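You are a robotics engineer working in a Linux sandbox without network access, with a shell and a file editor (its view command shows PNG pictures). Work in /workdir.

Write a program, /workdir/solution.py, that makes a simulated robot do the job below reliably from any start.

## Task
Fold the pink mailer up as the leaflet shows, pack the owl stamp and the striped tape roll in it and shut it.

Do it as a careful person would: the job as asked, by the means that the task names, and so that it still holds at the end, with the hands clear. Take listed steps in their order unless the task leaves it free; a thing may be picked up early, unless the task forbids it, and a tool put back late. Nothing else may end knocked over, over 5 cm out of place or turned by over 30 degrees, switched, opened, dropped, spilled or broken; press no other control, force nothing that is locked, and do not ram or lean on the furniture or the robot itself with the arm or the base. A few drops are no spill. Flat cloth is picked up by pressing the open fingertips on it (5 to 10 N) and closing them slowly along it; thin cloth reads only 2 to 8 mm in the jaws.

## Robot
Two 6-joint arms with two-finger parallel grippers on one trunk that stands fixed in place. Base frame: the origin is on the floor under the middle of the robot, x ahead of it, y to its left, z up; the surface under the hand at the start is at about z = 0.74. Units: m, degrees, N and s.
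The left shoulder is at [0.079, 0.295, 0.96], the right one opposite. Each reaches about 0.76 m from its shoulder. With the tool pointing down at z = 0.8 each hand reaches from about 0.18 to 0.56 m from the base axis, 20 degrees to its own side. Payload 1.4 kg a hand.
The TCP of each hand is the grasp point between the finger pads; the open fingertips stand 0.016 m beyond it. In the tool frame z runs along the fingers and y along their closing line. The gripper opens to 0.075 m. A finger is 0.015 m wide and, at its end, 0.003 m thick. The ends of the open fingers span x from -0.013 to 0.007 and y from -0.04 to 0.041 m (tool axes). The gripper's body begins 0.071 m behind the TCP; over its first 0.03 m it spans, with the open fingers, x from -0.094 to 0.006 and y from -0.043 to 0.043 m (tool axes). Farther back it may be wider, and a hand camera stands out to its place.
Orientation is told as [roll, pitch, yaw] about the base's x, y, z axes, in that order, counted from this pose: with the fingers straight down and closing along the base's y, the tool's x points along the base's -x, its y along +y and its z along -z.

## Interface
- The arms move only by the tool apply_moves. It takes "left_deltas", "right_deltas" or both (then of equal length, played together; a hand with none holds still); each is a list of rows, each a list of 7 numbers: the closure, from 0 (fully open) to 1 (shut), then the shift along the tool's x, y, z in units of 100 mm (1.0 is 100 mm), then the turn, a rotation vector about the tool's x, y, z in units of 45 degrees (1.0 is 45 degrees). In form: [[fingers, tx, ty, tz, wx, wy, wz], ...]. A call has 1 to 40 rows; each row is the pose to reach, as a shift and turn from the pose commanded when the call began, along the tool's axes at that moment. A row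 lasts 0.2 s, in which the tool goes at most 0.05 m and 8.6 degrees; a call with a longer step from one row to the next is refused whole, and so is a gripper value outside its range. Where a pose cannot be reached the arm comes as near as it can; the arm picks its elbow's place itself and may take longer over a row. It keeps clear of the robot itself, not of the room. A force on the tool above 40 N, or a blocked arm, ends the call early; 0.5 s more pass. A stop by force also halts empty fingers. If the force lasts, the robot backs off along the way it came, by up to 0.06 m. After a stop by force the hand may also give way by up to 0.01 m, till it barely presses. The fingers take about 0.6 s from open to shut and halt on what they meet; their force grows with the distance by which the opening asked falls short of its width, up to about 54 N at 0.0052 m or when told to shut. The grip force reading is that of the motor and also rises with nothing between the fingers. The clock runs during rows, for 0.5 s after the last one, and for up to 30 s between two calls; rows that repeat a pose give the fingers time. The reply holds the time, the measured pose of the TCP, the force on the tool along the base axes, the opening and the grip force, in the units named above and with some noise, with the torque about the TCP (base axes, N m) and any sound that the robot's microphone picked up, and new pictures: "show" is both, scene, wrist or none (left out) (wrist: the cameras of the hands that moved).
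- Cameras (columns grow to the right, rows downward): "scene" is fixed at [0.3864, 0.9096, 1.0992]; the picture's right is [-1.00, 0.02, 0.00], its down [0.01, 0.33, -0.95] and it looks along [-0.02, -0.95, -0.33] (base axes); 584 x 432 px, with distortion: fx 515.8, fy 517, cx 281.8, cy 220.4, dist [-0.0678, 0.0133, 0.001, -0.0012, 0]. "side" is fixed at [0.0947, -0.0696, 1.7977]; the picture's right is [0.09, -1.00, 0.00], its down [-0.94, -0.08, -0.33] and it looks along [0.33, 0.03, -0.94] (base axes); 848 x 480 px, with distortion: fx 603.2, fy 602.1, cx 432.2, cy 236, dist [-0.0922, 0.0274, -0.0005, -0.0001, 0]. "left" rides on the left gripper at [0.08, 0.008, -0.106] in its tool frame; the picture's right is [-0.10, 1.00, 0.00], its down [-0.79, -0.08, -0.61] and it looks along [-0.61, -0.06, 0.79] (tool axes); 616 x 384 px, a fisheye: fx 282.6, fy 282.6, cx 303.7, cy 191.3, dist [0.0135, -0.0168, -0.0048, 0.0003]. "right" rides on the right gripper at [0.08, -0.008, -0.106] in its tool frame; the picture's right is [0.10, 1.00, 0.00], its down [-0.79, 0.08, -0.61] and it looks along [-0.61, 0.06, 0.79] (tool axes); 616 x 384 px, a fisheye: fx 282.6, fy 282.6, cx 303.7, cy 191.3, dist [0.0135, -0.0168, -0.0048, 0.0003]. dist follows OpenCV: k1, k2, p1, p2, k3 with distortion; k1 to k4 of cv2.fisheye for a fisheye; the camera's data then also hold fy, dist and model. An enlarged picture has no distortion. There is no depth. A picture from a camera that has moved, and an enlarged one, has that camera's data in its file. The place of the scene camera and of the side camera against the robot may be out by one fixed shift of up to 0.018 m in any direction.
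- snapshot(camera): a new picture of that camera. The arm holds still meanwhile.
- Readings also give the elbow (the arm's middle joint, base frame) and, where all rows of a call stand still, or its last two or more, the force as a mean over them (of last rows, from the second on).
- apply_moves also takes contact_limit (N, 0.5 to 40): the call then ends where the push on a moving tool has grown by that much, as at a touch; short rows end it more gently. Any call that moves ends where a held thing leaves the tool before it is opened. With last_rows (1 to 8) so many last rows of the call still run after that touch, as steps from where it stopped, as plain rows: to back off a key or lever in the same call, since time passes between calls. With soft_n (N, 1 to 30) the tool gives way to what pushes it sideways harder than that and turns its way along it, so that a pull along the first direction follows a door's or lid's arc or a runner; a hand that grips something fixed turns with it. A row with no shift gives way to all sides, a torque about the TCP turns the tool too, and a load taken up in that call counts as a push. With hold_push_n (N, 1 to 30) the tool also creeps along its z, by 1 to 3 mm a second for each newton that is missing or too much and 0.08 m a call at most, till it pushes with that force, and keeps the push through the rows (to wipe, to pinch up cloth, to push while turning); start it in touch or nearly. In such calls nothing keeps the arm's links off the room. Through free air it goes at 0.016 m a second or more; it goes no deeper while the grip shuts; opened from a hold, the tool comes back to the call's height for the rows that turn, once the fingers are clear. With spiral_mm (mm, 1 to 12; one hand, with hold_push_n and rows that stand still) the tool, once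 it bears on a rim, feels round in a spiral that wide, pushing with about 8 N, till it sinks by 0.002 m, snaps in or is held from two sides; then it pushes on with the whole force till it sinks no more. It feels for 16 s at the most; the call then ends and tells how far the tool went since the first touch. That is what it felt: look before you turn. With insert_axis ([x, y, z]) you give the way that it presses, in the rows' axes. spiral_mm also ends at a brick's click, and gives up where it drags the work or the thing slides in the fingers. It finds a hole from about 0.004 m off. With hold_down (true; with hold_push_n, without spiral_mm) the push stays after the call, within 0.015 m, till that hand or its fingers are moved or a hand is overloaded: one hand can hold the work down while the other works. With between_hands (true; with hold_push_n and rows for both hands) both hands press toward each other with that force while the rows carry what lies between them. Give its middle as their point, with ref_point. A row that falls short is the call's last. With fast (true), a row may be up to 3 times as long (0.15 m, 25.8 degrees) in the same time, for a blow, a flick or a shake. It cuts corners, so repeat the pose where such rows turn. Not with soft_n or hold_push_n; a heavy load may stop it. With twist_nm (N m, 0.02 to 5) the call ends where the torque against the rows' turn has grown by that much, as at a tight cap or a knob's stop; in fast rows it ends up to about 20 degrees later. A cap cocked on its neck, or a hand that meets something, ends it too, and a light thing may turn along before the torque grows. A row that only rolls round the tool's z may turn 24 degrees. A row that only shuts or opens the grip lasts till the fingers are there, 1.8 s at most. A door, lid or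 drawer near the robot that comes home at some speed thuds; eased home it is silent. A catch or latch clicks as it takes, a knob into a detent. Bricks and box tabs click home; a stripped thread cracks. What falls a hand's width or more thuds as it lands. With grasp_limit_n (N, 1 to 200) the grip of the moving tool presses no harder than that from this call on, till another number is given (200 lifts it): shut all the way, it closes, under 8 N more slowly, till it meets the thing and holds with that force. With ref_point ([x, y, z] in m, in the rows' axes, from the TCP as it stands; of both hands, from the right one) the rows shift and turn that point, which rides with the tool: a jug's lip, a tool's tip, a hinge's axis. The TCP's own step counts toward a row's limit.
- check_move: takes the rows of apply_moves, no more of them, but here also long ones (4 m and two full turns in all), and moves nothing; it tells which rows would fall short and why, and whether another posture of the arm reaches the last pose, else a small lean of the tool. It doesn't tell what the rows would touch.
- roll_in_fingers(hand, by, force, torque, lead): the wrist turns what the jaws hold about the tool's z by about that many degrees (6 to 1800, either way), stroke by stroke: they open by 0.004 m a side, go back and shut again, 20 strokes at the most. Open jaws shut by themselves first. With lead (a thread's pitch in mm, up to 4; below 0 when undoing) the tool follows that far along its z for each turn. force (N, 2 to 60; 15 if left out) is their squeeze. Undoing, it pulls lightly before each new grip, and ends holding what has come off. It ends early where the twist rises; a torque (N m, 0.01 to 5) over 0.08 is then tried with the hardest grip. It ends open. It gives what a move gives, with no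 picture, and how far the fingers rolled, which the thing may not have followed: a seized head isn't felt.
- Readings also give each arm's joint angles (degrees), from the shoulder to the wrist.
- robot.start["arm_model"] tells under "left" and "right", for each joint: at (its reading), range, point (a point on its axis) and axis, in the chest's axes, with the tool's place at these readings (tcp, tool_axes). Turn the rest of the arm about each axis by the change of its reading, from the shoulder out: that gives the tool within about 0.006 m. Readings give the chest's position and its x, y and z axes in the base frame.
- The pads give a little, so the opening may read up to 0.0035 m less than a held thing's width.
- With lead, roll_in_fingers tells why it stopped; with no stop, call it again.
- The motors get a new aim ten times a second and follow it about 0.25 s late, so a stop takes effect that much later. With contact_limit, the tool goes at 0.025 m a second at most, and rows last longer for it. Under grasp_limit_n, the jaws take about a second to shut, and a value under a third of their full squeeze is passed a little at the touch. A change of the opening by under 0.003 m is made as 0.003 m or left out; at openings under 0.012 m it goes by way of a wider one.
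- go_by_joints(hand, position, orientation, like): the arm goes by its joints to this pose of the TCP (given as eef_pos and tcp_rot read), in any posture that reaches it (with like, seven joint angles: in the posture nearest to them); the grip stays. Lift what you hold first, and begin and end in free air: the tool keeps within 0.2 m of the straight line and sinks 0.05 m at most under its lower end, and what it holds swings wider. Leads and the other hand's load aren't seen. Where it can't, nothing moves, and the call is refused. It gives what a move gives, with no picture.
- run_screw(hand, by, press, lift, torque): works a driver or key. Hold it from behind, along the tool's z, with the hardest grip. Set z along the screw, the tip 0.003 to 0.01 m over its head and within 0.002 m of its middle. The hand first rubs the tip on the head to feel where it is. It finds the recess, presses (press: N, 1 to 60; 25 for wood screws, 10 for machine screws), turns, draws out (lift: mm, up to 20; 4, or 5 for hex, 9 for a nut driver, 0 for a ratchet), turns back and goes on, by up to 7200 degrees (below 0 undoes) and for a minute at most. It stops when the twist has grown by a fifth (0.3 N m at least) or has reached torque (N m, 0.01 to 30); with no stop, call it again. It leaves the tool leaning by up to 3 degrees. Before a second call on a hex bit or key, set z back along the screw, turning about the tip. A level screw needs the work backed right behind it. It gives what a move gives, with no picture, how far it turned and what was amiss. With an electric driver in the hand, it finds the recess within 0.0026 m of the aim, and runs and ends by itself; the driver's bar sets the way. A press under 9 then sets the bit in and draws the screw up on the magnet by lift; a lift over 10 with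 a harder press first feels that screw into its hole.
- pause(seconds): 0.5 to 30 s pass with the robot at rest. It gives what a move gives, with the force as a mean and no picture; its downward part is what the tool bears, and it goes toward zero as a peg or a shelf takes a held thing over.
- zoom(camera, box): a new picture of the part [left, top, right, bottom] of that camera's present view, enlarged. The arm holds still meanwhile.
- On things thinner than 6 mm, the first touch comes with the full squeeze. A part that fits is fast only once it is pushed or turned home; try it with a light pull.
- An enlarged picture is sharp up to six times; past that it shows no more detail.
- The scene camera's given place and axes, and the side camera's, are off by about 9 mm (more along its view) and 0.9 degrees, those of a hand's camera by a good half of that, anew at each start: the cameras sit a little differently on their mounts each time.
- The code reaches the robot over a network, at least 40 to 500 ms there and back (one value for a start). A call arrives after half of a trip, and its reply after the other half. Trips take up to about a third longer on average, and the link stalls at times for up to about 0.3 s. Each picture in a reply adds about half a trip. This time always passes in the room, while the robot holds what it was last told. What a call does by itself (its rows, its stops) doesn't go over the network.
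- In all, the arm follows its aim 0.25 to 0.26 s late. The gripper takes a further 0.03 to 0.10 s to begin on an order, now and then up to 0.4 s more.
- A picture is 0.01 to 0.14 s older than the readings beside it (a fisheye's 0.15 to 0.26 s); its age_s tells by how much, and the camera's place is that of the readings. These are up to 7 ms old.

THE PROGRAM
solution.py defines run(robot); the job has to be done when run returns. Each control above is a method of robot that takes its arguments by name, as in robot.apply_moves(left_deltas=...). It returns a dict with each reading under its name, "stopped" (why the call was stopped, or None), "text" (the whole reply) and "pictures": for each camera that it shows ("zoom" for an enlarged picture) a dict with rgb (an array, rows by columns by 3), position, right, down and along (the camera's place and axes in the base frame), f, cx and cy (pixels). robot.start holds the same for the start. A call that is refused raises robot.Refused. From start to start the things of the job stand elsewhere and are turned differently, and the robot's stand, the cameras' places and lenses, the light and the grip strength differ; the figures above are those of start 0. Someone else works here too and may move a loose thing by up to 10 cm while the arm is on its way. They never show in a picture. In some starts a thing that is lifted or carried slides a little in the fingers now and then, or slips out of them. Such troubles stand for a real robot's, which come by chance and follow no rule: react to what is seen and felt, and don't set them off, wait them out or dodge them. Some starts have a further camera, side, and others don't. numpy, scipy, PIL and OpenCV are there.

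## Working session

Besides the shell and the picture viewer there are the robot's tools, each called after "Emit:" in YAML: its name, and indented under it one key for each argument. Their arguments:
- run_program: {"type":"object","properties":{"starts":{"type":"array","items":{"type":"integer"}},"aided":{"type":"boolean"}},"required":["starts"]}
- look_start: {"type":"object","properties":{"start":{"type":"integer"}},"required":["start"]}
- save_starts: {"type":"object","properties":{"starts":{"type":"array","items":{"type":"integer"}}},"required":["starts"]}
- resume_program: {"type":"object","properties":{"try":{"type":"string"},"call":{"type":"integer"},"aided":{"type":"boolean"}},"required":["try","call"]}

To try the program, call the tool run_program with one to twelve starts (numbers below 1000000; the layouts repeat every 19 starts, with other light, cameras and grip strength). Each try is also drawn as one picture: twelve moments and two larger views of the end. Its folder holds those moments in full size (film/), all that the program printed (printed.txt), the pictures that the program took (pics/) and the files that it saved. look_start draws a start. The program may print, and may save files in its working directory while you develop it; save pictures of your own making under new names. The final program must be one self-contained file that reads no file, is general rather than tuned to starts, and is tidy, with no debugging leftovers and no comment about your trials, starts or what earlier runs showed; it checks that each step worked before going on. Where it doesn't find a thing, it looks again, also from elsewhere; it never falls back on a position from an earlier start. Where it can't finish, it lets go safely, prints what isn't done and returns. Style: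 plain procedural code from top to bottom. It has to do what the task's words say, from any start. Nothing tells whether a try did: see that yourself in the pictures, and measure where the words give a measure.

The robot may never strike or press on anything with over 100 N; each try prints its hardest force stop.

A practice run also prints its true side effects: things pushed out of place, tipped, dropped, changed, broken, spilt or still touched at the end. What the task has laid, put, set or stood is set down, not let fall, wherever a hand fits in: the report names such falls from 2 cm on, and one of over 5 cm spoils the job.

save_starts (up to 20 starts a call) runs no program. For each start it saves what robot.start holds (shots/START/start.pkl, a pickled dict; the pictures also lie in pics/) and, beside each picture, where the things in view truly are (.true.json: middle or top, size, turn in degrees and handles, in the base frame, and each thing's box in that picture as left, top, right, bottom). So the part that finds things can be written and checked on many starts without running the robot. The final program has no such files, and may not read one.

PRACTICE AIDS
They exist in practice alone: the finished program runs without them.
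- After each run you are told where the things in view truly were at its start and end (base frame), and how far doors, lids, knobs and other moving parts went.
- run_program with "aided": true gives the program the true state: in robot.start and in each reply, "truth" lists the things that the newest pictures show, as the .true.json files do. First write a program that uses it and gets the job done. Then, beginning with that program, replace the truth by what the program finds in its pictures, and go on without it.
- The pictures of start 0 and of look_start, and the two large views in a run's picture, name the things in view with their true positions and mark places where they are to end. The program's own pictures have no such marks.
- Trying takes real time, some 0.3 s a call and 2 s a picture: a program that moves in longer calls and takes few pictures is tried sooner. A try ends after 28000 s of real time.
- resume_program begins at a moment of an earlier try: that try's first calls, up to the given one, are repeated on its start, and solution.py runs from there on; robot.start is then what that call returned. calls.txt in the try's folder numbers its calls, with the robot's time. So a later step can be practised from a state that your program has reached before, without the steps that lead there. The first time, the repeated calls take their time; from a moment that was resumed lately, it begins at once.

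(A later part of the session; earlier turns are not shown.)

```bash
cd /workdir/dev/p; cat see.py world.py; cat x1.py dbg.py dry.py mk.sh
```

```text
# ---------------------------------------------------------------- looking

FOLD_RANGES = {'back ear': (0, 120), 'front ear': (-50, 120), 'front wall': (0, 110), 'back wall': (0, 96), 'outer wall': (0, 96),
               'wall top': (0, 100), 'inner wall': (0, 120), 'lid wing': (0, 120), 'tuck flap': (0, 100), 'lid': (-10, 100)}
MOVED = (0.17, 0.17, 35)


def furnish(without=None):
    """Gathers points on the things that stand round the mailer."""
    S.things = cKDTree(np.concatenate([NOTHING, *[apply(flat_pose(*place), SHAPES[k].body) for k, place in S.places.items() if k != without]]))


def overview():
    """Whole pictures from all cameras, with the free hands out of the way."""
    for h in HANDS:
        if not S.holding[h]:
            park(h)
    return [view_of(k, note(S.robot.snapshot(camera=k))['pictures'][k], S.last) for k in (*S.fixed, *HANDS)]


def glance(point, turn=0, hands=HANDS):
    """A view from a hand that is brought over a point in the mailer's frame; turn picks another side to look from."""
    def ways(yaw, lean):
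        R = rot(UP, yaw) @ frame(-UP, U) @ rot(V, lean)
        return [way(point, R, 0., (0.01, 0, 0.15))], abs(lean) * 1e-4 + 0.004 * (1 - cs(yaw - turn)[0])
    found = best(S.box, [(options(ways, product(range(0, 360, 30), range(-30, 31, 15)), card_but(), hands=hands), None)])
    if found is None:
        raise Trouble('no place to look from')
    park(OTHER[found.worker.hand])
    travel(found.worker.hand, found.worker.ways[0])
    return picture(found.worker.hand)


def survey():
    """Finds the mailer and what stands round it, and sees that both hands' cameras have it in sight."""
    views = overview()
    for view in views:
        S.box = flat_pose(*locate([view], mailer_shape(), (0.4, 0.1, -90), (0.3, 0.4, 180), 20000)[0])
        found = take_in(views)
        if found:
            break
    else:
        raise Trouble('the mailer is not to be seen')
    S.edge = table_edge(found)
    S.places['leaflet'], _ = locate(found, SHAPES['leaflet'], (0.7, 0.15, 0), (0.2, 0.35, 35), 20000)
    for h in set(HANDS) - {view.name for view in found}:
        found += take_in([glance(0.05 * UP, hands=[h])])
    find_tray(found)


def find_tray(views):
    S.places['tray'], _ = locate(views, SHAPES['tray'], (0.42, -0.1, 0), (0.28, 0.32, 90), 8000)
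    for name in ITEMS:
        if name not in S.packed:
            find_item(views, name, S.places['tray'], 0.16)
    furnish()
    show_places()  #D


def find_item(views, name, middle, span):
    """Looks for a thing round a place and tells whether it shows there."""
    places = [locate([view], SHAPES[name], middle, (span, span, 180), int(3000 + 3e5 * span ** 2)) for view in views]
    place, (score,) = max(places, key=lambda found: found[1][0])
    print('   item', name[:4], *['%s%s%.2f' % (v.name[0], np.round(p * [1000, 1000, 1]), s[0]) for v, (p, s) in zip(views, places)], item_truth(name))  #D
    if score > 0.5:
        S.places[name] = place
    return score > 0.5


def outline_share(view, without=()):
    """How much of the mailer's outline shows where it is thought to be."""
    e = visible_edges(view, S.box, S.angles, ~np.isin(list(PANELS), without))
    if not len(e.points):
        return 0.
    clear = e.free & (sample(view.features, e.at[None])[0, :, 3] < 0.3)
    return (clear & (match_edges(view, e, 4, True)[1] > 0)).sum() / max(clear.sum(), 30)


def lock(view, without, span=None):
    """Tries a view by itself, after a search within a span if one is given; where the outline fits, notes how its camera stands."""
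    before, reaches = deepcopy((S.box, S.angles, S.offset, S.spread)), (20, 14, 9, 6, 4, 3)
    if span:
        view.guess = np.linalg.inv(flat_pose(*locate([view], mailer_shape(without), flat_place(S.box), span, 5000)[0])) @ view.camera
        reaches = (200, 100, *reaches)
        loosen(0.05, 15)
    observe([view], reaches)
    view.share = outline_share(view, without)  #D
    view.guess = np.linalg.inv(S.box) @ view.camera if outline_share(view, without) > 0.6 else None
    (S.box, S.angles, S.offset, S.spread), view.error = before, np.zeros(6)
    place_camera(view)
    return view.guess is not None


def take_in(views, folds=()):
    """Brings the mailer's place and some of its folds up to date; gives the views in which it was found."""
    without = [k for name in folds for k in carried(name)]
    for h in {view.name for view in views} & set(HANDS):
        age_offsets(h)
    lost = [view for view in views if not lock(view, without)]
    if any([lock(view, without, MOVED) for view in lost]):
        loosen(0.04, 10)
    found, spread = [view for view in views if view.guess is not None], S.spread.copy()
    observe(found, (200, 100, 6, 4, 3))
    if found and folds:
        S.spread = spread
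        S.seen = {name: scan(found, name, *FOLD_RANGES[name.replace('left ', '').replace('right ', '')]) for name in folds}
        observe(found, (6, 4, 3))
    told(views, lost, folds)  #D
    return found


def look(*cameras, folds=()):
    return take_in([picture(name) for name in cameras], folds)


def check(h, *folds):
    """Sees where the mailer has got to and how some folds have set."""
    loosen(0.006, 2.5)
    if not look(h, *S.fixed, *([] if S.holding[OTHER[h]] else [OTHER[h]]), folds=folds):
        raise Trouble('the mailer is not to be seen')


def still_there(h):
    """Has a hand look at the mailer, and the other cameras too if it sees too little."""
    before = S.box
    if not (look(h) or look(*S.fixed, OTHER[h])) or apart(before, S.box)[0] > 0.015 or apart(before, S.box)[1] > 6:
        raise Trouble('the mailer is not where it was')


def approach(o):
    """Brings a hand to the first waypoint of an option, has it look from there and lays the waypoints out anew."""
    go_line(o)  #D
    if not S.holding[OTHER[o.hand]]:
        park(OTHER[o.hand])
    travel(o.hand, o.ways[0])
    still_there(o.hand)
    o.ways = o.make(*o.choice)[0] or o.ways
    return o.hand, o.ways


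def free_hands():
    """Both hands stop pushing, open a little and draw back; a thing that is being carried is kept."""
    for h in HANDS:
        S.command[h], S.trim[h], S.holding[h] = reading(h), np.zeros(6), None
        here = np.linalg.inv(S.box) @ true_pose(h)
        if here[2, 3] < 0.25:
            free = way(apply(here, TIP), here[:3, :3], S.grip[h] if S.carrying == h else grip_for(S.last[h + '_opening'] + 0.012))
            try:
                follow(0.008, limit=None if S.carrying == h else 200, **{h: [free, free, free, shifted(free, 0.03 * UP - 0.045 * here[:3, 2])]})
            except Trouble as trouble:
                print(trouble)


# ---------------------------------------------------------------- keeping track

SLOTS = {name: slice(6 * i, 6 * i + 6) for i, name in enumerate(('box', 'left', 'right', 'scene', 'side'))}
FIRST_HINGE = 30
STATES = FIRST_HINGE + len(HINGES)
ROUGH = 50
FAINT = 6


def set_up(robot):
    """The filter holds the mailer's place and folds, the arms' joint offsets and the fixed cameras' errors."""
    S.robot, S.last = robot, robot.start
    read_arms(robot.start)
    S.command = {h: reading(h) for h in HANDS}
    S.grip = {h: float(np.clip(1 - robot.start[h + '_opening'] / (2 * HALF_OPEN), 0, 1)) for h in HANDS}
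    S.fixed = {k: pic for k, pic in robot.start['pictures'].items() if k not in HANDS}
    S.angles, S.offset = dict.fromkeys(HINGES, 0.), {k: np.zeros(6) for k in list(SLOTS)[1:]}
    S.box, S.holding, S.things = T([0.4, 0.1, TABLE], rot(UP, -90)), dict.fromkeys(HANDS), cKDTree(NOTHING)
    S.seen_at, S.trim = {h: joints(h) for h in HANDS}, {h: np.zeros(6) for h in HANDS}
    S.mount = {h: find_mount(h, robot.start)[0] for h in HANDS}
    arm, camera = np.radians([0.8, 0.8, 0.8, 2.5, 2.5, 3.5]), np.repeat([0.012, np.radians(0.8)], 3)
    S.spread = np.diag(np.r_[0.02, 0.02, 0.002, 1e-4, 1e-4, 0.05, arm, arm, camera, camera, np.full(len(HINGES), 0.002)] ** 2)


def loosen(shift, turn):
    """The mailer may have slid by about this much."""
    S.spread[[0, 1, 5], [0, 1, 5]] += np.array([shift, shift, np.radians(turn)]) ** 2


def expect(name, angle, spread):
    i = FIRST_HINGE + HINGES.index(name)
    S.spread[i, :] = S.spread[:, i] = 0
    S.spread[i, i], S.angles[name] = np.radians(spread) ** 2, float(angle)


def place_camera(view):
    if view.name in HANDS:
        camera = true_pose(view.name, view.reply) @ S.mount[view.name]
    else:
        camera, fixed = given_pose(view.pic), S.offset[view.name]
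        camera = nudged(camera, fixed)
    view.camera = nudged(camera, view.error)


def view_of(name, pic, reply):
    arms = [balls(h, joints(h, reply) + S.offset[h], 1 - reply[h + '_opening'] / (2 * HALF_OPEN))[0] for h in HANDS]
    view = SimpleNamespace(name=name, pic=pic, reply=reply, features=features(pic), error=np.zeros(6), guess=None, arms=np.concatenate(arms))
    place_camera(view)
    return view


def picture(name, middle=(0, 0.02, 0.03), radius=0.2):
    """A new view; that of a fixed camera is enlarged round a point in the mailer's frame."""
    if name in HANDS:
        return view_of(name, note(S.robot.snapshot(camera=name))['pictures'][name], S.last)
    pic, point = S.fixed[name], apply(S.box, middle)
    size = np.array(pic['rgb'].shape[1::-1])
    half = np.minimum(pic['f'] * radius / np.linalg.norm(point - pic['position']) * size / size[1], size / 2)
    centre = np.clip(project(pic, nudged(given_pose(pic), S.offset[name]), point)[0], half, size - half)
    return view_of(name, note(S.robot.zoom(camera=name, box=[int(x) for x in (*centre - half, *centre + half)]))['pictures']['zoom'], S.last)


def edge_rows(view, reach, columns, own):
    """The misfits of the mailer's edges in a view, and how they change with what the filter holds."""
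    e = visible_edges(view, S.box, S.angles)
    if not len(e.points):
        return None
    scale = np.clip(np.median(np.linalg.norm(e.slopes, axis=(1, 2))) / 1800, 0.6, 2)
    if reach > ROUGH:
        offset, weight = np.sum((project(view.pic, S.box @ view.guess, e.points) - e.at) * e.normal, 1), np.full(len(e.at), 0.2)
    else:
        offset, weight = match_edges(view, e, max(3, int(reach * scale)), reach > 10)
    g, P = np.einsum('ni,nij->nj', e.normal, e.slopes), e.points
    J = np.zeros((len(P), columns))
    J[:, SLOTS['box']] = np.c_[g, np.cross(P - S.box[:3, 3], g)]
    J[:, own] = J[:, SLOTS[view.name]] = -np.c_[g, np.cross(P - view.camera[:3, 3], g)]
    if view.name in HANDS:
        _, axes, points = fk(view.name, joints(view.name, view.reply) + S.offset[view.name])
        J[:, SLOTS[view.name]] = np.array([-np.cross(P - p, g) @ a for a, p in zip(axes[0], points[0])]).T
    for k, name in enumerate(HINGES):
        M, p = e.frames[name], PANELS[name]
        J[:, FIRST_HINGE + k] = MOVES_WITH[e.panel, k] * (np.cross(P - apply(M, p.hinge), g) @ M[:3, :3] @ p.axis)
    noise = np.hypot(0.6, np.linalg.norm(g, axis=1) * np.where(e.crease, 0.0012, 0.0005))
    return J, offset, weight, noise, np.maximum(noise * 1.5, reach * scale / 5), e.panel


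def age_offsets(h):
    """An arm's joint offsets change as it moves."""
    moved, S.seen_at[h] = min(np.linalg.norm(joints(h) - S.seen_at[h]), 90), joints(h)
    S.spread[SLOTS[h], SLOTS[h]] += np.diag(np.radians(np.array([0.3, 0.5, 0.5, 1, 1, 1]) * (0.03 + moved / 150)) ** 2)


def observe(views, reaches):
    """One filter update from some views, with edges sought within ever fewer pixels."""
    n, own = STATES + 6 * len(views), [slice(STATES + 6 * j, STATES + 6 * j + 6) for j in range(len(views))]
    prior = np.diag(np.r_[np.zeros(STATES), np.tile(np.repeat([0.0003, 0.001], 3), len(views)) ** -2])
    prior[:STATES, :STATES] = np.linalg.inv(S.spread)
    x = np.zeros(n)
    for reach in reaches:
        rows = [r for r in (edge_rows(view, reach, n, slot) for view, slot in zip(views, own)) if r]
        if not rows:
            return
        (J, offset, weight, noise, tolerance, panel), dx = map(np.concatenate, zip(*rows)), np.zeros(n)
        for i in range(6):
            w = weight / (1 + ((offset - J @ dx) / (tolerance * max(1, 3 - i))) ** 2) ** 2 / noise ** 2 / 6
            information = J.T @ (J * w[:, None]) + prior
            dx = np.linalg.solve(information, J.T @ (w * offset) - prior @ x)
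        x += dx
        S.box = nudged(S.box, dx)
        for name in S.offset:
            S.offset[name] = S.offset[name] + (np.degrees if name in HANDS else np.asarray)(dx[SLOTS[name]])
        for name, change in zip(HINGES, np.degrees(dx[FIRST_HINGE:])):
            S.angles[name] += change
        for view, slot in zip(views, own):
            view.error = view.error + dx[slot]
            place_camera(view)
    spread = np.linalg.inv(information)[:STATES, :STATES]
    S.spread = (spread + spread.T) / 2


def agreement(view, angles, name):
    """How much of a flap's outline shows in a view if the folds stand at these angles."""
    e = visible_edges(view, S.box, angles, MOVES_WITH[:, HINGES.index(name)])
    if not len(e.points):
        return 0.
    offset, weight = match_edges(view, e, 4)
    return np.sum(weight * np.exp(-0.5 * (offset / 2.5) ** 2))


def scan(views, name, low, high):
    """Finds a fold's angle within a range; gives how much of the flap's outline speaks for it."""
    angles = np.arange(low, high + 0.1, 2.)
    scores = [sum(agreement(view, {**S.angles, name: a}, name) for view in views) for a in angles]
    expect(name, angles[np.argmax(scores)] if max(scores) > FAINT else S.angles[name], 3)
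    D.scan = ' '.join('%d' % x for x in scores[::2])  #D
    return max(scores)
def xflip(name,var):
    spots=[0.0775] if name in BACK_EARS else [-0.0775] if name in FRONT_EARS else [0.173] if name in WINGS else [-0.028, 0.028] if name in INNER_WALLS else [-0.045, 0.045]
    found=best(S.box,[(options(flip_ways, product([name], spots, (1, -1), LEANS), card_but()), None)])
    if not found or found.room<0.006: return True
    o=found.worker; L=PANELS[name].length
    h, ways = approach(o)
    settle(h, ways[1])
    follow(0.003, rest=1, **{h: ways[2]})
    follow(0.005, rest=1, **{h: ways[3]})
    wide=2*HALF_OPEN*(1-ways[3].grip); log=''
    if var==2:
        for w in ways[3:-1]: w.grip+=0.25
        follow(rest=1, limit=13, **{h: ways[3]})
    else:
        ways[3].grip=grip_for(wide-0.0075)
        follow(rest=1, limit=20, **{h: ways[3]})
        for w,a in zip(ways[4:-1],np.linspace(3,45,8)): w.grip=grip_for(np.interp(a,[0,27,45],[wide-0.0085,L-0.004,L-0.006]))
    log+=' b%.1f g%.0f a%g'%((S.last[h+'_opening']-L)*1000,S.last[h+'_grasp_force'],tang()[name])
    follow(0.02, 3.1 if var==0 else 6.5, **{h: ways[4:-1]})
    log+=' | b%.1f g%.0f a%g'%((S.last[h+'_opening']-L)*1000,S.last[h+'_grasp_force'],tang()[name])
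    R, wide = ways[-2].pose[:3, :3], min(S.last[h + '_opening'] / 2 + 0.004, HALF_OPEN)
    tip = ways[-2].point * [1, 0, 1] + np.sign(ways[-2].point[1]) * wide * V
    free = way(in_box(h, tip - np.sign(tip[1]) * 0.004 * V), R, grip_for(2 * wide), tip)
    follow(rest=1, limit=200, **{h: pushing(free, -6 * UP)})
    follow(**{h: [shifted(free, z * UP) for z in (0.015, 0.06)]})
    expect(o.choice[0], kept(38), 5)
    check(h, name)
    print('RES',var,short(name),h[0],o.choice[2:],log,'set',tang()[name])
    return S.angles[name]>9
def _run(robot):
    set_up(robot); survey(); k=int(S.box[0,3]*1e5)
    for name in [*WINGS,*BACK_EARS,*FRONT_EARS,'front wall',*INNER_WALLS]:
        for i in range(2):
            k+=1
            if xflip(name,k%3): break


# ---------------------------------------------------------------- DEBUG
import pickle, time, base64, zlib
np.set_printoptions(formatter={'all':lambda x:'%g'%x},linewidth=250)
class D: said={}; marks={}; log={}; truth={}; calls=0; scan=''; troubles=0; pics=True; quiet=True
_note=note
import builtins
def print(*a,**k):
    if globals().get('TOFILE'):
        with open('log.txt','a') as f: builtins.print(*a,**k,file=f)
        if not str(a[0]).startswith(('END','Stopped','Trying')): return
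    builtins.print(*a,**k)
def note(r):
    _note(r); D.calls+=1
    for t in r.get('truth') or []: D.truth[t['name']]=t
    if 'pictures' in r and r['pictures']:
        D.log[D.calls]=dict(r={**r,'pictures':{k:{**p,'rgb':cv2.imencode('.png',p['rgb'])[1]} for k,p in r['pictures'].items()}},state=state(),truth=dict(D.truth),last={k:v for k,v in S.last.items() if k not in('pictures','truth')})
    msg=[x for x in r['text'].split('\n') if not re.match(r'(time_s|stops so far|left_|right_|chest|(left|right) joints allow|zoom|picture|a new|the picture)',x)]
    if any(msg) and 'left_eef_pos' in r and not r.get('pictures'): print('   MSG',D.calls,[m[:110] for m in msg])
    return r
def state(): return pickle.dumps({k:v for k,v in vars(S).items() if k not in ('robot','last','fixed','arm','things')})
def dump(): pickle.dump(D.log,open('log.pkl','wb')); pickle.dump(D.marks,open('marks.pkl','wb'))
def tang(): return {k:D.truth['pink mailer '+k]['now'] for k in HINGES if 'pink mailer '+k in D.truth}
def tbox():
    t=D.truth['pink mailer']; return T([*t['centre'][:2],TABLE],rot(UP,t['yaw']))
def short(k): return ''.join(w[0] for w in k.split())
def push(h):
    q=joints(h); M,ax,pt=fk(h,q); dq=np.radians(ik(h,S.command[h])[0]-ik(h,reading(h))[0])
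    J=np.cross(ax[0],apply(M[0],TIP)-pt[0]); w=1/np.array([.5,.5,.5,.1,.1,.1])
    return S.box[:3,:3].T@np.linalg.lstsq(J*w[:,None],STIFFNESS*dq*w,rcond=None)[0]
def line(tag,*hp):
    s='%d %s t%.0f'%(D.calls,tag,S.last['time_s'])
    for h,p in zip(hp[::2],hp[1::2]): s+=' %s%s F%s o%.1f g%.0f'%(h[0],np.round(in_box(h,p)*1000,1),np.round(push(h),1),S.last[h+'_opening']*1000,S.last[h+'_grasp_force'])
    if 'pink mailer' in D.truth:
        t=D.truth['pink mailer']; s+=' box %.0f,%.0f,%g,%g'%(t['centre'][0]*1000,t['centre'][1]*1000,t['yaw'],t['tilt'])
    now=tang(); every='MARK' in tag
    print(s,*['%s=%g'%(short(k),a) for k,a in now.items() if (abs(a)>0.9 if every else abs(a-D.said.get(k,0))>0.45)]); D.said.update({k:a for k,a in now.items() if every or abs(a-D.said.get(k,0))>0.45})
def draw(v,k=2):
    im=cv2.resize(v.pic['rgb'][:,:,::-1],None,fx=k,fy=k,interpolation=cv2.INTER_CUBIC); e=visible_edges(v,S.box,S.angles)
    if len(e.at):
        off,w=match_edges(v,e,3)
        for q,o,ww in zip(e.at,off,w): cv2.circle(im,tuple(((q+0.5)*k-0.5).round().astype(int)),1,(0,255,0) if ww>0 and abs(o)<1.5 else (255,0,0),-1)
    return im
def told(views,lost,folds):
    if D.pics:
        for v in views: cv2.imwrite('v%04d_%s.jpg'%(D.calls,v.name),draw(v,2 if v.name in HANDS else 1))
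    ta=tang(); bad=['%s:%.0f/%g'%(short(k),S.angles[k],ta.get(k,-1)) for k in HINGES if k in folds or k in ta and abs(S.angles[k]-ta[k])>3]
    e=np.round((flat_place(S.box)-flat_place(tbox()))*[1000,1000,1]) if 'pink mailer' in D.truth else ''
    line('see %s e%s %s %s'%(' '.join(v.name[0]+v.name[1]*(v.name[0]=='s')+'?'*any(v is x for x in lost)+'%.2f/%.2f'%(v.share,outline_share(v)) for v in views),e,' '.join(bad),np.round([S.seen.get(k,-1) for k in folds]) if folds and hasattr(S,'seen') else ''))
def item_truth(name):
    t=D.truth.get({'tape roll':'striped tape roll'}.get(name,name)); return t and 'T%s %g %g'%(np.round(np.array(t['centre'])*1000),t['yaw'],t['tilt'])
def show_places(): print('   places',*['%s%s'%(k[:4],np.round(p*[1000,1000,1])) for k,p in S.places.items()],'edge %.3f'%S.edge)
def mark(name):
    D.marks[D.calls]=(name,state(),dict(D.truth),{k:v for k,v in S.last.items() if k not in('pictures','truth')},S.arm,{k:{**p,'rgb':np.zeros((*p['rgb'].shape[:2],0),np.uint8)} for k,p in S.fixed.items()})
    line('== MARK '+name+' cpu%.0f'%time.process_time())
    if name==globals().get('STOP') : raise Stop()
class Stop(Exception): pass
def troubled():
    D.troubles+=1; line('TROUBLE')
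    if D.troubles>globals().get('TROUBLES',3): raise Stop()
def go_line(o):
    print('  go',o.hand,'room %.0f/%.0f cost %.0f'%(o.room*1000,getattr(S,'room',0)*1000,o.cost*1000),aims(o.hand,stacked(o.ways),S.box)[0][2].round(),o.make.__name__,*[a if isinstance(a,str) else np.round(a,3) for a in o.choice if not isinstance(a,list)])
_run=run; _set_up=set_up; _survey=survey
def set_up(robot):
    if 'SAVED' in globals():
        name,st,D.truth,S.last,S.arm,S.fixed=pickle.loads(zlib.decompress(base64.b64decode(SAVED))); vars(S).update(pickle.loads(st)); S.robot=robot; furnish()
        D.calls=SAVED_CALL-1; note(robot.start); del STEPS[:[s[0] for s in STEPS].index(name) if name!='survey' else 0]; return
    _set_up(robot); D.calls=-1; note(robot.start)
    if not globals().get('SIDECAM'): S.fixed.pop('side',None)
def survey():
    if 'SAVED' not in globals(): _survey(); mark('survey')
def run(robot):
    try: _run(robot)
    except Stop: print('STOP')
    except Exception:
        import traceback; print('END crash',traceback.format_exc()[-900:])
    finally:
        dump(); print('END cpu%.0f'%time.process_time(),[m[0][:22] for m in D.marks.values()][-1:],'troubles',D.troubles); line('MARK end')
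# dry run of the built solution.py on a perfect kinematic robot: checks planning only.  dry.py start...
import sys,pickle,json,glob,time,os
import numpy as np
from scipy.spatial.transform import Rotation as Rot
from types import SimpleNamespace
src=open('/workdir/solution.py').read(); rooms=pickle.load(open('/workdir/dev/p/rooms.pkl','rb')); os.chdir('/tmp')
class Refused(Exception): pass
class Fake:
    Refused=Refused
    def __init__(s,n):
        s.start=pickle.load(open('/workdir/shots/%d/start.pkl'%n,'rb'))
        s.r={k:v for k,v in s.start.items() if k not in('pictures','truth')}; s.r['text']=''; s.r['stopped']=None
    def apply_moves(s,**k):
        s.r=dict(s.r); n=0
        for h in G['HANDS']:
            if h+'_deltas' in k:
                R=np.array(k[h+'_deltas']); n=len(R); assert n<=40 and R[:,0].min()>=0 and R[:,0].max()<=1,R[:,0]
                M=[np.eye(4)]+[G['T'](r[1:4]/10,G['rotv'](np.radians(r[4:]*45))) for r in R]
                for a,b in zip(M,M[1:]):
                    d=G['apart'](a,b); assert d[0]<=0.05 and d[1]<=8.6,d
                P=S.command[h]@M[-1]; q=G['ik'](h,P)[0]
                s.r[h+'_eef_pos']=P[:3,3]; s.r[h+'_tcp_rot']=Rot.from_matrix(P[:3,:3]*[-1,1,-1]).as_euler('xyz',degrees=True)
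                s.r[h+'_joint angles']=np.insert(q,2,0); s.r[h+'_opening']=0.075*(1-R[-1,0])
        s.r['text']='click'; s.r['time_s']+=0.2*n+0.6; return s.r
    def pause(s,seconds): s.r['time_s']+=seconds; return s.r
for n in map(int,sys.argv[1:]):
    G={}; exec(src,G); G['TOFILE']=0; S=G['S']; D=G['D']; room=rooms[n]; t0=time.time(); print('=== start',n)
    def survey():
        S.box=G['flat_pose'](*room['box']); S.edge=max(.15,room['leaflet'][0]-.47); S.places.update({k:v for k,v in room.items() if k!='box'}); G['furnish']()
    def overview():
        for h in G['HANDS']: G['park'](h)
    def find_item(views,name,middle,span): S.places.setdefault(name,np.array(middle,float)); return True
    def line(t,*a):
        if 'MARK' in t and os.environ.get('V'): print(t,'t%.0f'%S.last['time_s'])
    def note(r):
        S.last=r; S.clicks+=1; return r
    def go_line(o,old=G['go_line']):
        if os.environ.get('V'): old(o)
        elif o.make.__name__ not in('press_ways','clamp_ways'): print(' %s:%s%.0f/%.0f'%(o.make.__name__[:3],o.hand[0],min(o.room,getattr(S,'room',1))*1000,o.cost*1000),end='')
    G.update(survey=survey,overview=overview,find_tray=lambda v:None,find_item=find_item,look=lambda *a,**k:True,picture=lambda *a,**k:None,dump=lambda:None,line=line,retrim=lambda *a:0.,holds=lambda *a:True,note=note,go_line=go_line)
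    G['run'](Fake(n)); print('sim %.0f real %.0f'%(S.last['time_s'],time.time()-t0),flush=True)
#!/bin/bash
cd /workdir/dev/p; cat core.py model.py vis.py world.py find.py see.py place.py ops.py pack.py main.py dbg.py > /workdir/solution.py; echo TOFILE=1 >> /workdir/solution.py; for a in "$@"; do if [ -f "$a" ]; then cat "$a"; else echo "$a"; fi >> /workdir/solution.py; done; python3 -m py_compile /workdir/solution.py
```

```bash
cd /workdir/dev/p; tail -n 40 /tmp/dryA.txt; cat fake.py
```

```text
Trying again to fold the back ears: the mailer cannot be moved
  move [0.461 0.153 -18.749] -> [0.49 0.138 -8.117] room 20 cost 18/11 n65 from 10 cost 17
Trying again to fold the back ears: the mailer cannot be moved
STOP
END cpu919 ['fold the back ears'] troubles 4
sim 145 real 70
=== start 16
 fli:l53/0 fli:l69/0 swe:r46/13  move [0.31 0.209 -97] -> [0.283 0.166 -104.736] room 22 cost 11/11 n12 from None
 car:l69/0 swe:l22/11 fli:l41/2 fli:l25/10  move [0.283 0.166 -104.736] -> [0.32 0.195 -62.119] room 23 cost 1/0 n54 from 4 cost 11
 car:l79/0 fli:l23/1  move [0.32 0.195 -62.119] -> [0.315 0.175 -44.339] room 27 cost 2/0 n24 from 41 cost 17
 car:l78/0 rai:l27/2  move [0.315 0.175 -44.339] -> [0.369 0.215 -46.515] room 23 cost 14/12 n39 from 6 cost 17
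 car:l85/0 swe:r23/13  move [0.369 0.215 -46.515] -> [0.385 0.21 -75.7] room 32 cost 4/0 n8 from 8 cost 12
 car:l81/0 cur:r32/0  move [0.385 0.21 -75.7] -> [0.354 0.16 -111.633] room 25 cost 4/0 n54 from 6 cost 5
 car:l51/0 cur:l25/0 rai:r24/9 sid:l24/4Trying again to lock the sides: no free way for the right hand
  move [0.354 0.16 -111.633] -> [0.354 0.223 -73.387] room 21 cost 13/4 n213 from 5 cost 14
 car:l67/0 sid:r21/4  move [0.354 0.223 -73.387] -> [0.352 0.166 -112.955] room 20 cost 2/0 n229 from 5 cost 11
 car:l62/0 pic:r20/2 put:r20/2 pic:r22/3 put:r22/8  move [0.352 0.166 -112.955] -> [0.352 0.131 -83.131] room 33 cost 4/0 n47 from None
 car:l62/0 cur:r33/0 cur:l43/0 ben:r29/5 clo:l23/3END cpu1006 ['shut the lid'] troubles 1
sim 1001 real 87
=== start 17
 fli:l54/0 fli:l31/0 swe:r56/11  move [0.25 0.225 -73] -> [0.253 0.217 -114.275] room 23 cost 12/11 n36 from None
 car:l49/0 swe:l23/12 fli:l48/2  move [0.253 0.217 -114.275] -> [0.3 0.256 -143.92] room 21 cost 0/0 n41 from None
 car:l73/0 fli:l21/0  move [0.3 0.256 -143.92] -> [0.272 0.253 -94.237] room 23 cost 2/0 n57 from None
 car:l73/0 fli:l23/2  move [0.272 0.253 -94.237] -> [0.291 0.2 -42.183] room 37 cost 2/0 n76 from None
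 car:l54/0 rai:l37/2  move [0.291 0.2 -42.183] -> [0.346 0.232 -41.486] room 27 cost 16/12 n67 from None
 car:l88/0 swe:r27/15  move [0.346 0.232 -41.486] -> [0.399 0.186 -62.753] room 32 cost 4/0 n14 from None
 car:l60/0 cur:r32/0  move [0.399 0.186 -62.753] -> [0.423 0.137 -52.551] room 20 cost 8/0 n14 from 7 cost 8
 car:l72/0 cur:l20/3 rai:l30/4 sid:r30/5  move [0.423 0.137 -52.551] -> [0.389 0.132 -83.644] room 24 cost 10/4 n4 from None
 car:l72/0 sid:l24/4  move [0.389 0.132 -83.644] -> [0.367 0.11 -53.758] room 27 cost 5/0 n192 from 20 cost 14
 car:l78/0 pic:l27/0 put:l27/5 pic:l25/2 put:l30/9  move [0.367 0.11 -53.758] -> [0.344 0.112 -75.333] room 39 cost 4/0 n28 from None
 car:l78/0 cur:r39/0 cur:l36/0 ben:l24/4 clo:l40/3END cpu1077 ['shut the lid'] troubles 0
sim 978 real 71
=== start 18
 fli:l13/2Trying again to lift the back ears: no room for the hands
Trying again to lift the back ears: no room for the hands
Trying again to lift the back ears: no room for the hands
Trying again to lift the back ears: no room for the hands
STOP
END cpu1092 ['lift the back ears'] troubles 4
sim 26 real 17
# dry run of solution.py against a perfect kinematic robot: checks planning only
import sys,pickle,json,glob,time
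import numpy as np
src=open('/workdir/solution.py').read(); G={}; exec(src,G); S=G['S']; D=G['D']
from scipy.spatial.transform import Rotation as Rot
class Refused(Exception): pass
class Fake:
    Refused=Refused
    def __init__(s,n):
        s.start=pickle.load(open('/workdir/shots/%d/start.pkl'%n,'rb')); tr={}
        for f in glob.glob('/workdir/shots/%d/pics/*.true.json'%n):
            for t in json.load(open(f))['things']: tr[t['name']]=t
        s.start['truth']=list(tr.values()); s.r={k:v for k,v in s.start.items() if k not in('pictures','truth')}; s.r['text']=''; s.r['stopped']=None
        s.rows=0; s.calls=0
    def apply_moves(s,**k):
        s.r=dict(s.r); n=0
        for h in G['HANDS']:
            if h+'_deltas' in k:
                R=np.array(k[h+'_deltas']); n=len(R); assert n<=40 and R[:,0].min()>=0 and R[:,0].max()<=1,R[:,0]
                M=[np.eye(4)]+[G['T'](r[1:4]/10,G['rotv'](np.radians(r[4:]*45))) for r in R]
                for a,b in zip(M,M[1:]):
                    d=G['apart'](a,b); assert d[0]<=0.05 and d[1]<=8.6,d
                P=S.command[h]@M[-1]; q=G['ik'](h,P)[0]
                s.r[h+'_eef_pos']=P[:3,3]; s.r[h+'_tcp_rot']=Rot.from_matrix(P[:3,:3]*[-1,1,-1]).as_euler('xyz',degrees=True)
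                s.r[h+'_joint angles']=np.insert(q,2,0); s.r[h+'_opening']=0.075*(1-R[-1,0])
        s.r['time_s']+=0.2*n+0.6; return s.r
    def pause(s,seconds): return s.r
def setup(n):
    r=Fake(n); D.truth={}; D.pics=False; G['observe']=lambda *a,**k:1.; G['picture']=lambda *a,**k:None; G['dump']=lambda:None
    G['line']=lambda *a:None; G['retrim']=lambda *a:0.; G['scan']=lambda *a:None
    return r
```

```bash
cd /workdir; grep -rh "out of reach" runs/*/printed.txt runs/*/log.txt 2>/dev/null | cut -c1-260 | sort | uniq | head -20; ls runs | tail -20; cat dev/p/find.py
```

```text
   MSG 44 ['right hand out of reach, approached as far as the arm can: row 21 (row 21: the arm would meet the other arm; short by 0.026 m and 2.0 degrees)']
   MSG 83 ["left hand out of reach, approached as far as the arm can: row 6 (row 6: the arm would meet the robot's body; s"]
   MSG ['left hand out of reach, approached as far as the arm can: row 1 (row 1: the arm would meet the other arm; short by 0.006 m and 0.0 degrees)']
   MSG ['left hand out of reach, approached as far as the arm can: row 10 (row 10: the arm would meet the other arm; short by 0.007 m and 1.0 degrees)']
   MSG ['left hand out of reach, approached as far as the arm can: row 12 (row 12: joint 4 at its end (1 is at the shoulder); short by 0.003 m and 1.0 degrees)']
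   MSG ['left hand out of reach, approached as far as the arm can: row 12 (row 12: joint 4 at its end (1 is at the shoulder); short by 0.004 m and 5.0 degrees)']
   MSG ['left hand out of reach, approached as far as the arm can: row 2 (row 2: the arm would meet the other arm; short by 0.003 m and 1.0 degrees)']
   MSG ['left hand out of reach, approached as far as the arm can: row 2 (row 2: the arm would meet the other arm; short by 0.004 m and 1.0 degrees)']
   MSG ['left hand out of reach, approached as far as the arm can: row 20 (row 20: the arm would meet the other arm; short by 0.004 m and 0.0 degrees)']
   MSG ['left hand out of reach, approached as far as the arm can: row 3 (row 3: the arm would meet the other arm; short by 0.006 m and 1.0 degrees)']
   MSG ['left hand out of reach, approached as far as the arm can: row 4 (row 4: the arm would meet the other arm; short by 0.007 m and 1.0 degrees)']
<run_path>.Trouble: a move was cut short: out of reach, approached as far as the arm can: row 6 (row 6: the arm would meet the robot's body; short by 0.006 m and 1.0 degrees)
TROUBLE a move was cut short: out of reach, approached as far as the arm can: row 21 (row 21: the arm would meet the other arm; short by 0.026 m and 2.0 degrees)
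045_start6
046_start6
047_start6
048_start6
049_start6
050_start6
052_start6
053_start10
053_start15
053_start17
053_start2
054_start11
054_start15
054_start17
054_start4
055_start11
055_start15
055_start17
055_start4
055_start9


# ---------------------------------------------------------------- finding things

def cue(view, colour):
    """A picture that is 1 where a colour shows, -1 where another does and 0 where the robot is in the way."""
    pic = view.pic
    logs = np.log(cv2.GaussianBlur(pic['rgb'].astype(np.float32), (0, 0), 0.8) + 6)
    tones = logs - logs[..., 1:2] * [1, 0, 1]
    wood = tones[(tones[..., 0] - tones[..., 2] > 0.4) & (tones[..., 0] + tones[..., 2] < 0.24) & (tones[..., 1] > 4.2)]
    red, light, blue = np.moveaxis(tones - np.median(np.r_[wood[::7], np.tile([0.31, 4.9, -0.32], (100, 1))], 0), 2, 0)
    ink = ramp(cv2.morphologyEx(light, cv2.MORPH_BLACKHAT, np.ones((45, 45))), 0.45, 0.8) * ramp(np.abs(red), 0.45, 0.35)
    timber = ramp(blue, 0.2, 0.08) * ramp(red, 0.35, 0.25) * ramp(light, -1.2, -0.8)
    glare = ramp(pic['rgb'][..., 0].astype(np.float32), 240, 250) * ramp(pic['rgb'][..., 1].astype(np.float32), 235, 225)
    share = {'pink': ramp(blue, 0.2, 0.3) * np.maximum(ramp(red, -0.14, -0.06), glare) * ramp(red, 0.56, 0.44) * ramp(light, -1.4, -1.1),
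             'white': ramp(blue, 0.08, 0.18) * ramp(red, -0.04, -0.12) * ramp(red, -0.5, -0.4) * ramp(light, -0.8, -0.5),
             'teal': ramp(red, -0.34, -0.5) * ramp(light, -1.4, -1.1),
             'wood': timber,
             'wood against ink': (1 - ink) * (1 + timber) / 2}[colour]
    _, blobs = cv2.connectedComponents(view.features[..., 3].astype(np.uint8))
    hidden = (np.isin(blobs, np.r_[blobs[0], blobs[-1], blobs[:, 0], blobs[:, -1]]) & (blobs > 0)).astype(np.uint8)
    ahead = (view.arms - view.camera[:3, 3]) @ view.camera[:3, 2]
    for at, radius, far in zip(project(pic, view.camera, view.arms), np.tile(BALL_RADII, 2), ahead):
        if far > radius + 0.1:
            cv2.circle(hidden, tuple(int(x) for x in at), int(pic['f'] * (radius + 0.008) / far), 1, -1)
    hidden[[0, -1]] = hidden[:, [0, -1]] = 1
    return ((2 * share - 1) * (1 - hidden)).astype(np.float32)


def flat_pose(x, y, yaw):
    return T([x, y, TABLE], rot(UP, yaw))


def flat_place(M):
    return np.array([*M[:2, 3], (np.degrees(np.arctan2(M[1, 0], M[0, 0])) + 270) % 360 - 270])


def laid_out(dots, places):
    """Where a thing's dots are at each of some places (x, y, yaw) on the table."""
    c, s = cs(places[:, 2:])
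    return np.stack([places[:, :1] + c * dots[:, 0] - s * dots[:, 1], places[:, 1:2] + s * dots[:, 0] + c * dots[:, 1], TABLE + dots[:, 2] + 0 * c], -1)


def shown(view, image, points):
    return sample(image, project(view.pic, view.camera, points.reshape(-1, 3)).reshape(len(points), -1, 2))


def shape_scores(views, cues, shape, places):
    """For each view and place, how well the shape's inner dots show its colour and its outer dots don't."""
    points = laid_out(np.r_[shape.inside, shape.outside], places)
    weights = np.r_[[1 / len(shape.inside)] * len(shape.inside), [-1 / max(1, len(shape.outside))] * len(shape.outside)]
    return np.array([shown(view, image, points) @ weights for view, image in zip(views, cues)]) / np.abs(weights).sum()


def locate(views, shape, middle, span, count=1500):
    """The place (x, y, yaw) within a span where a shape shows best, and its score in each view."""
    dice, cues = np.random.default_rng(0), [cue(view, shape.colour) for view in views]
    places, spread = np.r_[[middle], middle + span * dice.uniform(-1, 1, (count, 3))], np.array(span) / count ** (1 / 3)
    for keep in (100, 40, 20, 12, 8, 5, 4, 3, 1):
        scores = shape_scores(views, cues, shape, places)
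        top = np.argsort(-scores.sum(0), kind='stable')[:keep]
        found = places[top[0]], scores[:, top[0]]
        places = np.r_[places[top], np.repeat(places[top], 400 // keep, 0) + spread * dice.normal(size=(400 // keep * keep, 3))]
        spread = spread * 0.7
    return found


def grid(xs, ys, zs):
    return np.array(list(product(xs, ys, zs)), float)


def border(half_x, half_y, z, count=9):
    t = np.linspace(-1, 1, count)
    return np.r_[grid(t * half_x, (-half_y, half_y), [z]), grid((-half_x, half_x), t * half_y, [z])]


def ring(radius, z):
    return np.c_[radius * np.array(cs(np.arange(0, 360, 15))).T, np.full(24, z)]


def make_shapes():
    """For each thing its colour, dots that show it, dots that do not, and points on its body."""
    face = grid(np.linspace(-0.018, 0.018, 13), np.linspace(-0.0225, 0.0225, 16), [0.023])
    owl = (np.hypot(face[:, 0], np.minimum(face[:, 1] + 0.006, 0)) < 0.0105) & (face[:, 1] < 0.0145)
    eyes = np.abs(face[:, 1] - 0.008) < 0.004
    easel = T([0, 0, 0], rot(V, -LEAFLET[2]))
    page = [apply(easel, np.concatenate([border(LEAFLET[0] / 2 + m, LEAFLET[1] / 2 + m, 0) for m in margins]) + LEAFLET[0] / 2 * U)
            for margins in ((-0.005, -0.015, -0.05), (0.008, 0.03))]
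    shapes = {'owl stamp': ('wood against ink', face[~owl], face[owl & ~eyes], np.r_[border(0.021, 0.025, 0.004), border(0.021, 0.025, 0.022)]),
              'tape roll': ('teal', np.r_[ring(0.0175, 0.022), ring(0.0225, 0.022)], np.r_[ring(0.013, 0.022), ring(0.007, 0.022)],
                            np.r_[ring(0.024, 0.004), ring(0.024, 0.022)]),
              'tray': ('white', np.r_[border(0.055, 0.085, 0.007), border(0.042, 0.075, 0.004)], np.r_[border(0.068, 0.098, 0.002), border(0.08, 0.11, 0)],
                       np.r_[border(0.06, 0.09, 0.002, 25), border(0.06, 0.09, 0.008, 25)]),
              'leaflet': ('white', *page, apply(easel, grid(np.linspace(0, LEAFLET[0], 25), np.linspace(-0.5, 0.5, 40) * LEAFLET[1], [0])))}
    return {k: SimpleNamespace(colour=colour, inside=inside, outside=outside, body=body) for k, (colour, inside, outside, body) in shapes.items()}


def mailer_shape(without=()):
    """The mailer as it is folded now; what lies flat is ringed by bare table."""
    frames, inside, outside = panel_frames(np.eye(4), S.angles), [], []
    for name in PANELS:
        if name not in without:
            inside.append(apply(frames[name], PANELS[name].dots[::17]))
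    M = np.array(list(frames.values()))[EDGE_PANEL]
    rim = np.cross(EDGE_ALONG, UP)
    for by, dots in ((-0.004, inside), (0.008, outside)):
        P = np.einsum('nij,nj->ni', M[:, :3, :3], EDGE_POINTS + by * rim) + M[:, :3, 3]
        keep = (EDGE_CREASE == 0) & ~np.isin(EDGE_PANEL, [list(PANELS).index(k) for k in without])
        if by > 0:
            keep &= (P[:, 2] < 0.004) & ~covered(frames, np.array([0, 0, 5.]), P - 0.004 * UP, -1, 1)
        dots.append(P[keep][::6])
    return SimpleNamespace(colour='pink', inside=np.concatenate(inside), outside=outside[0] if len(outside[0]) > 20 else outside[0][:0])


LEAFLET = (0.3, 0.42, 60)
SHAPES = make_shapes()


def table_edge(views):
    """How far ahead the table begins: the nearest strip from which on the views show wood or card."""
    xs, ys = np.arange(S.box[0, 3], 0.1, -0.005), np.linspace(-0.25, 0.4, 60)
    strips = grid(xs, ys, [TABLE]).reshape(len(xs), -1, 3)
    votes = np.concatenate([shown(view, np.maximum(cue(view, 'wood'), cue(view, 'pink')), strips) for view in views], 1)
    bare = (votes > 0.5).sum(1) <= (votes < -0.5).sum(1)
    return xs[np.argmax(np.r_[bare[1:], True])]
```

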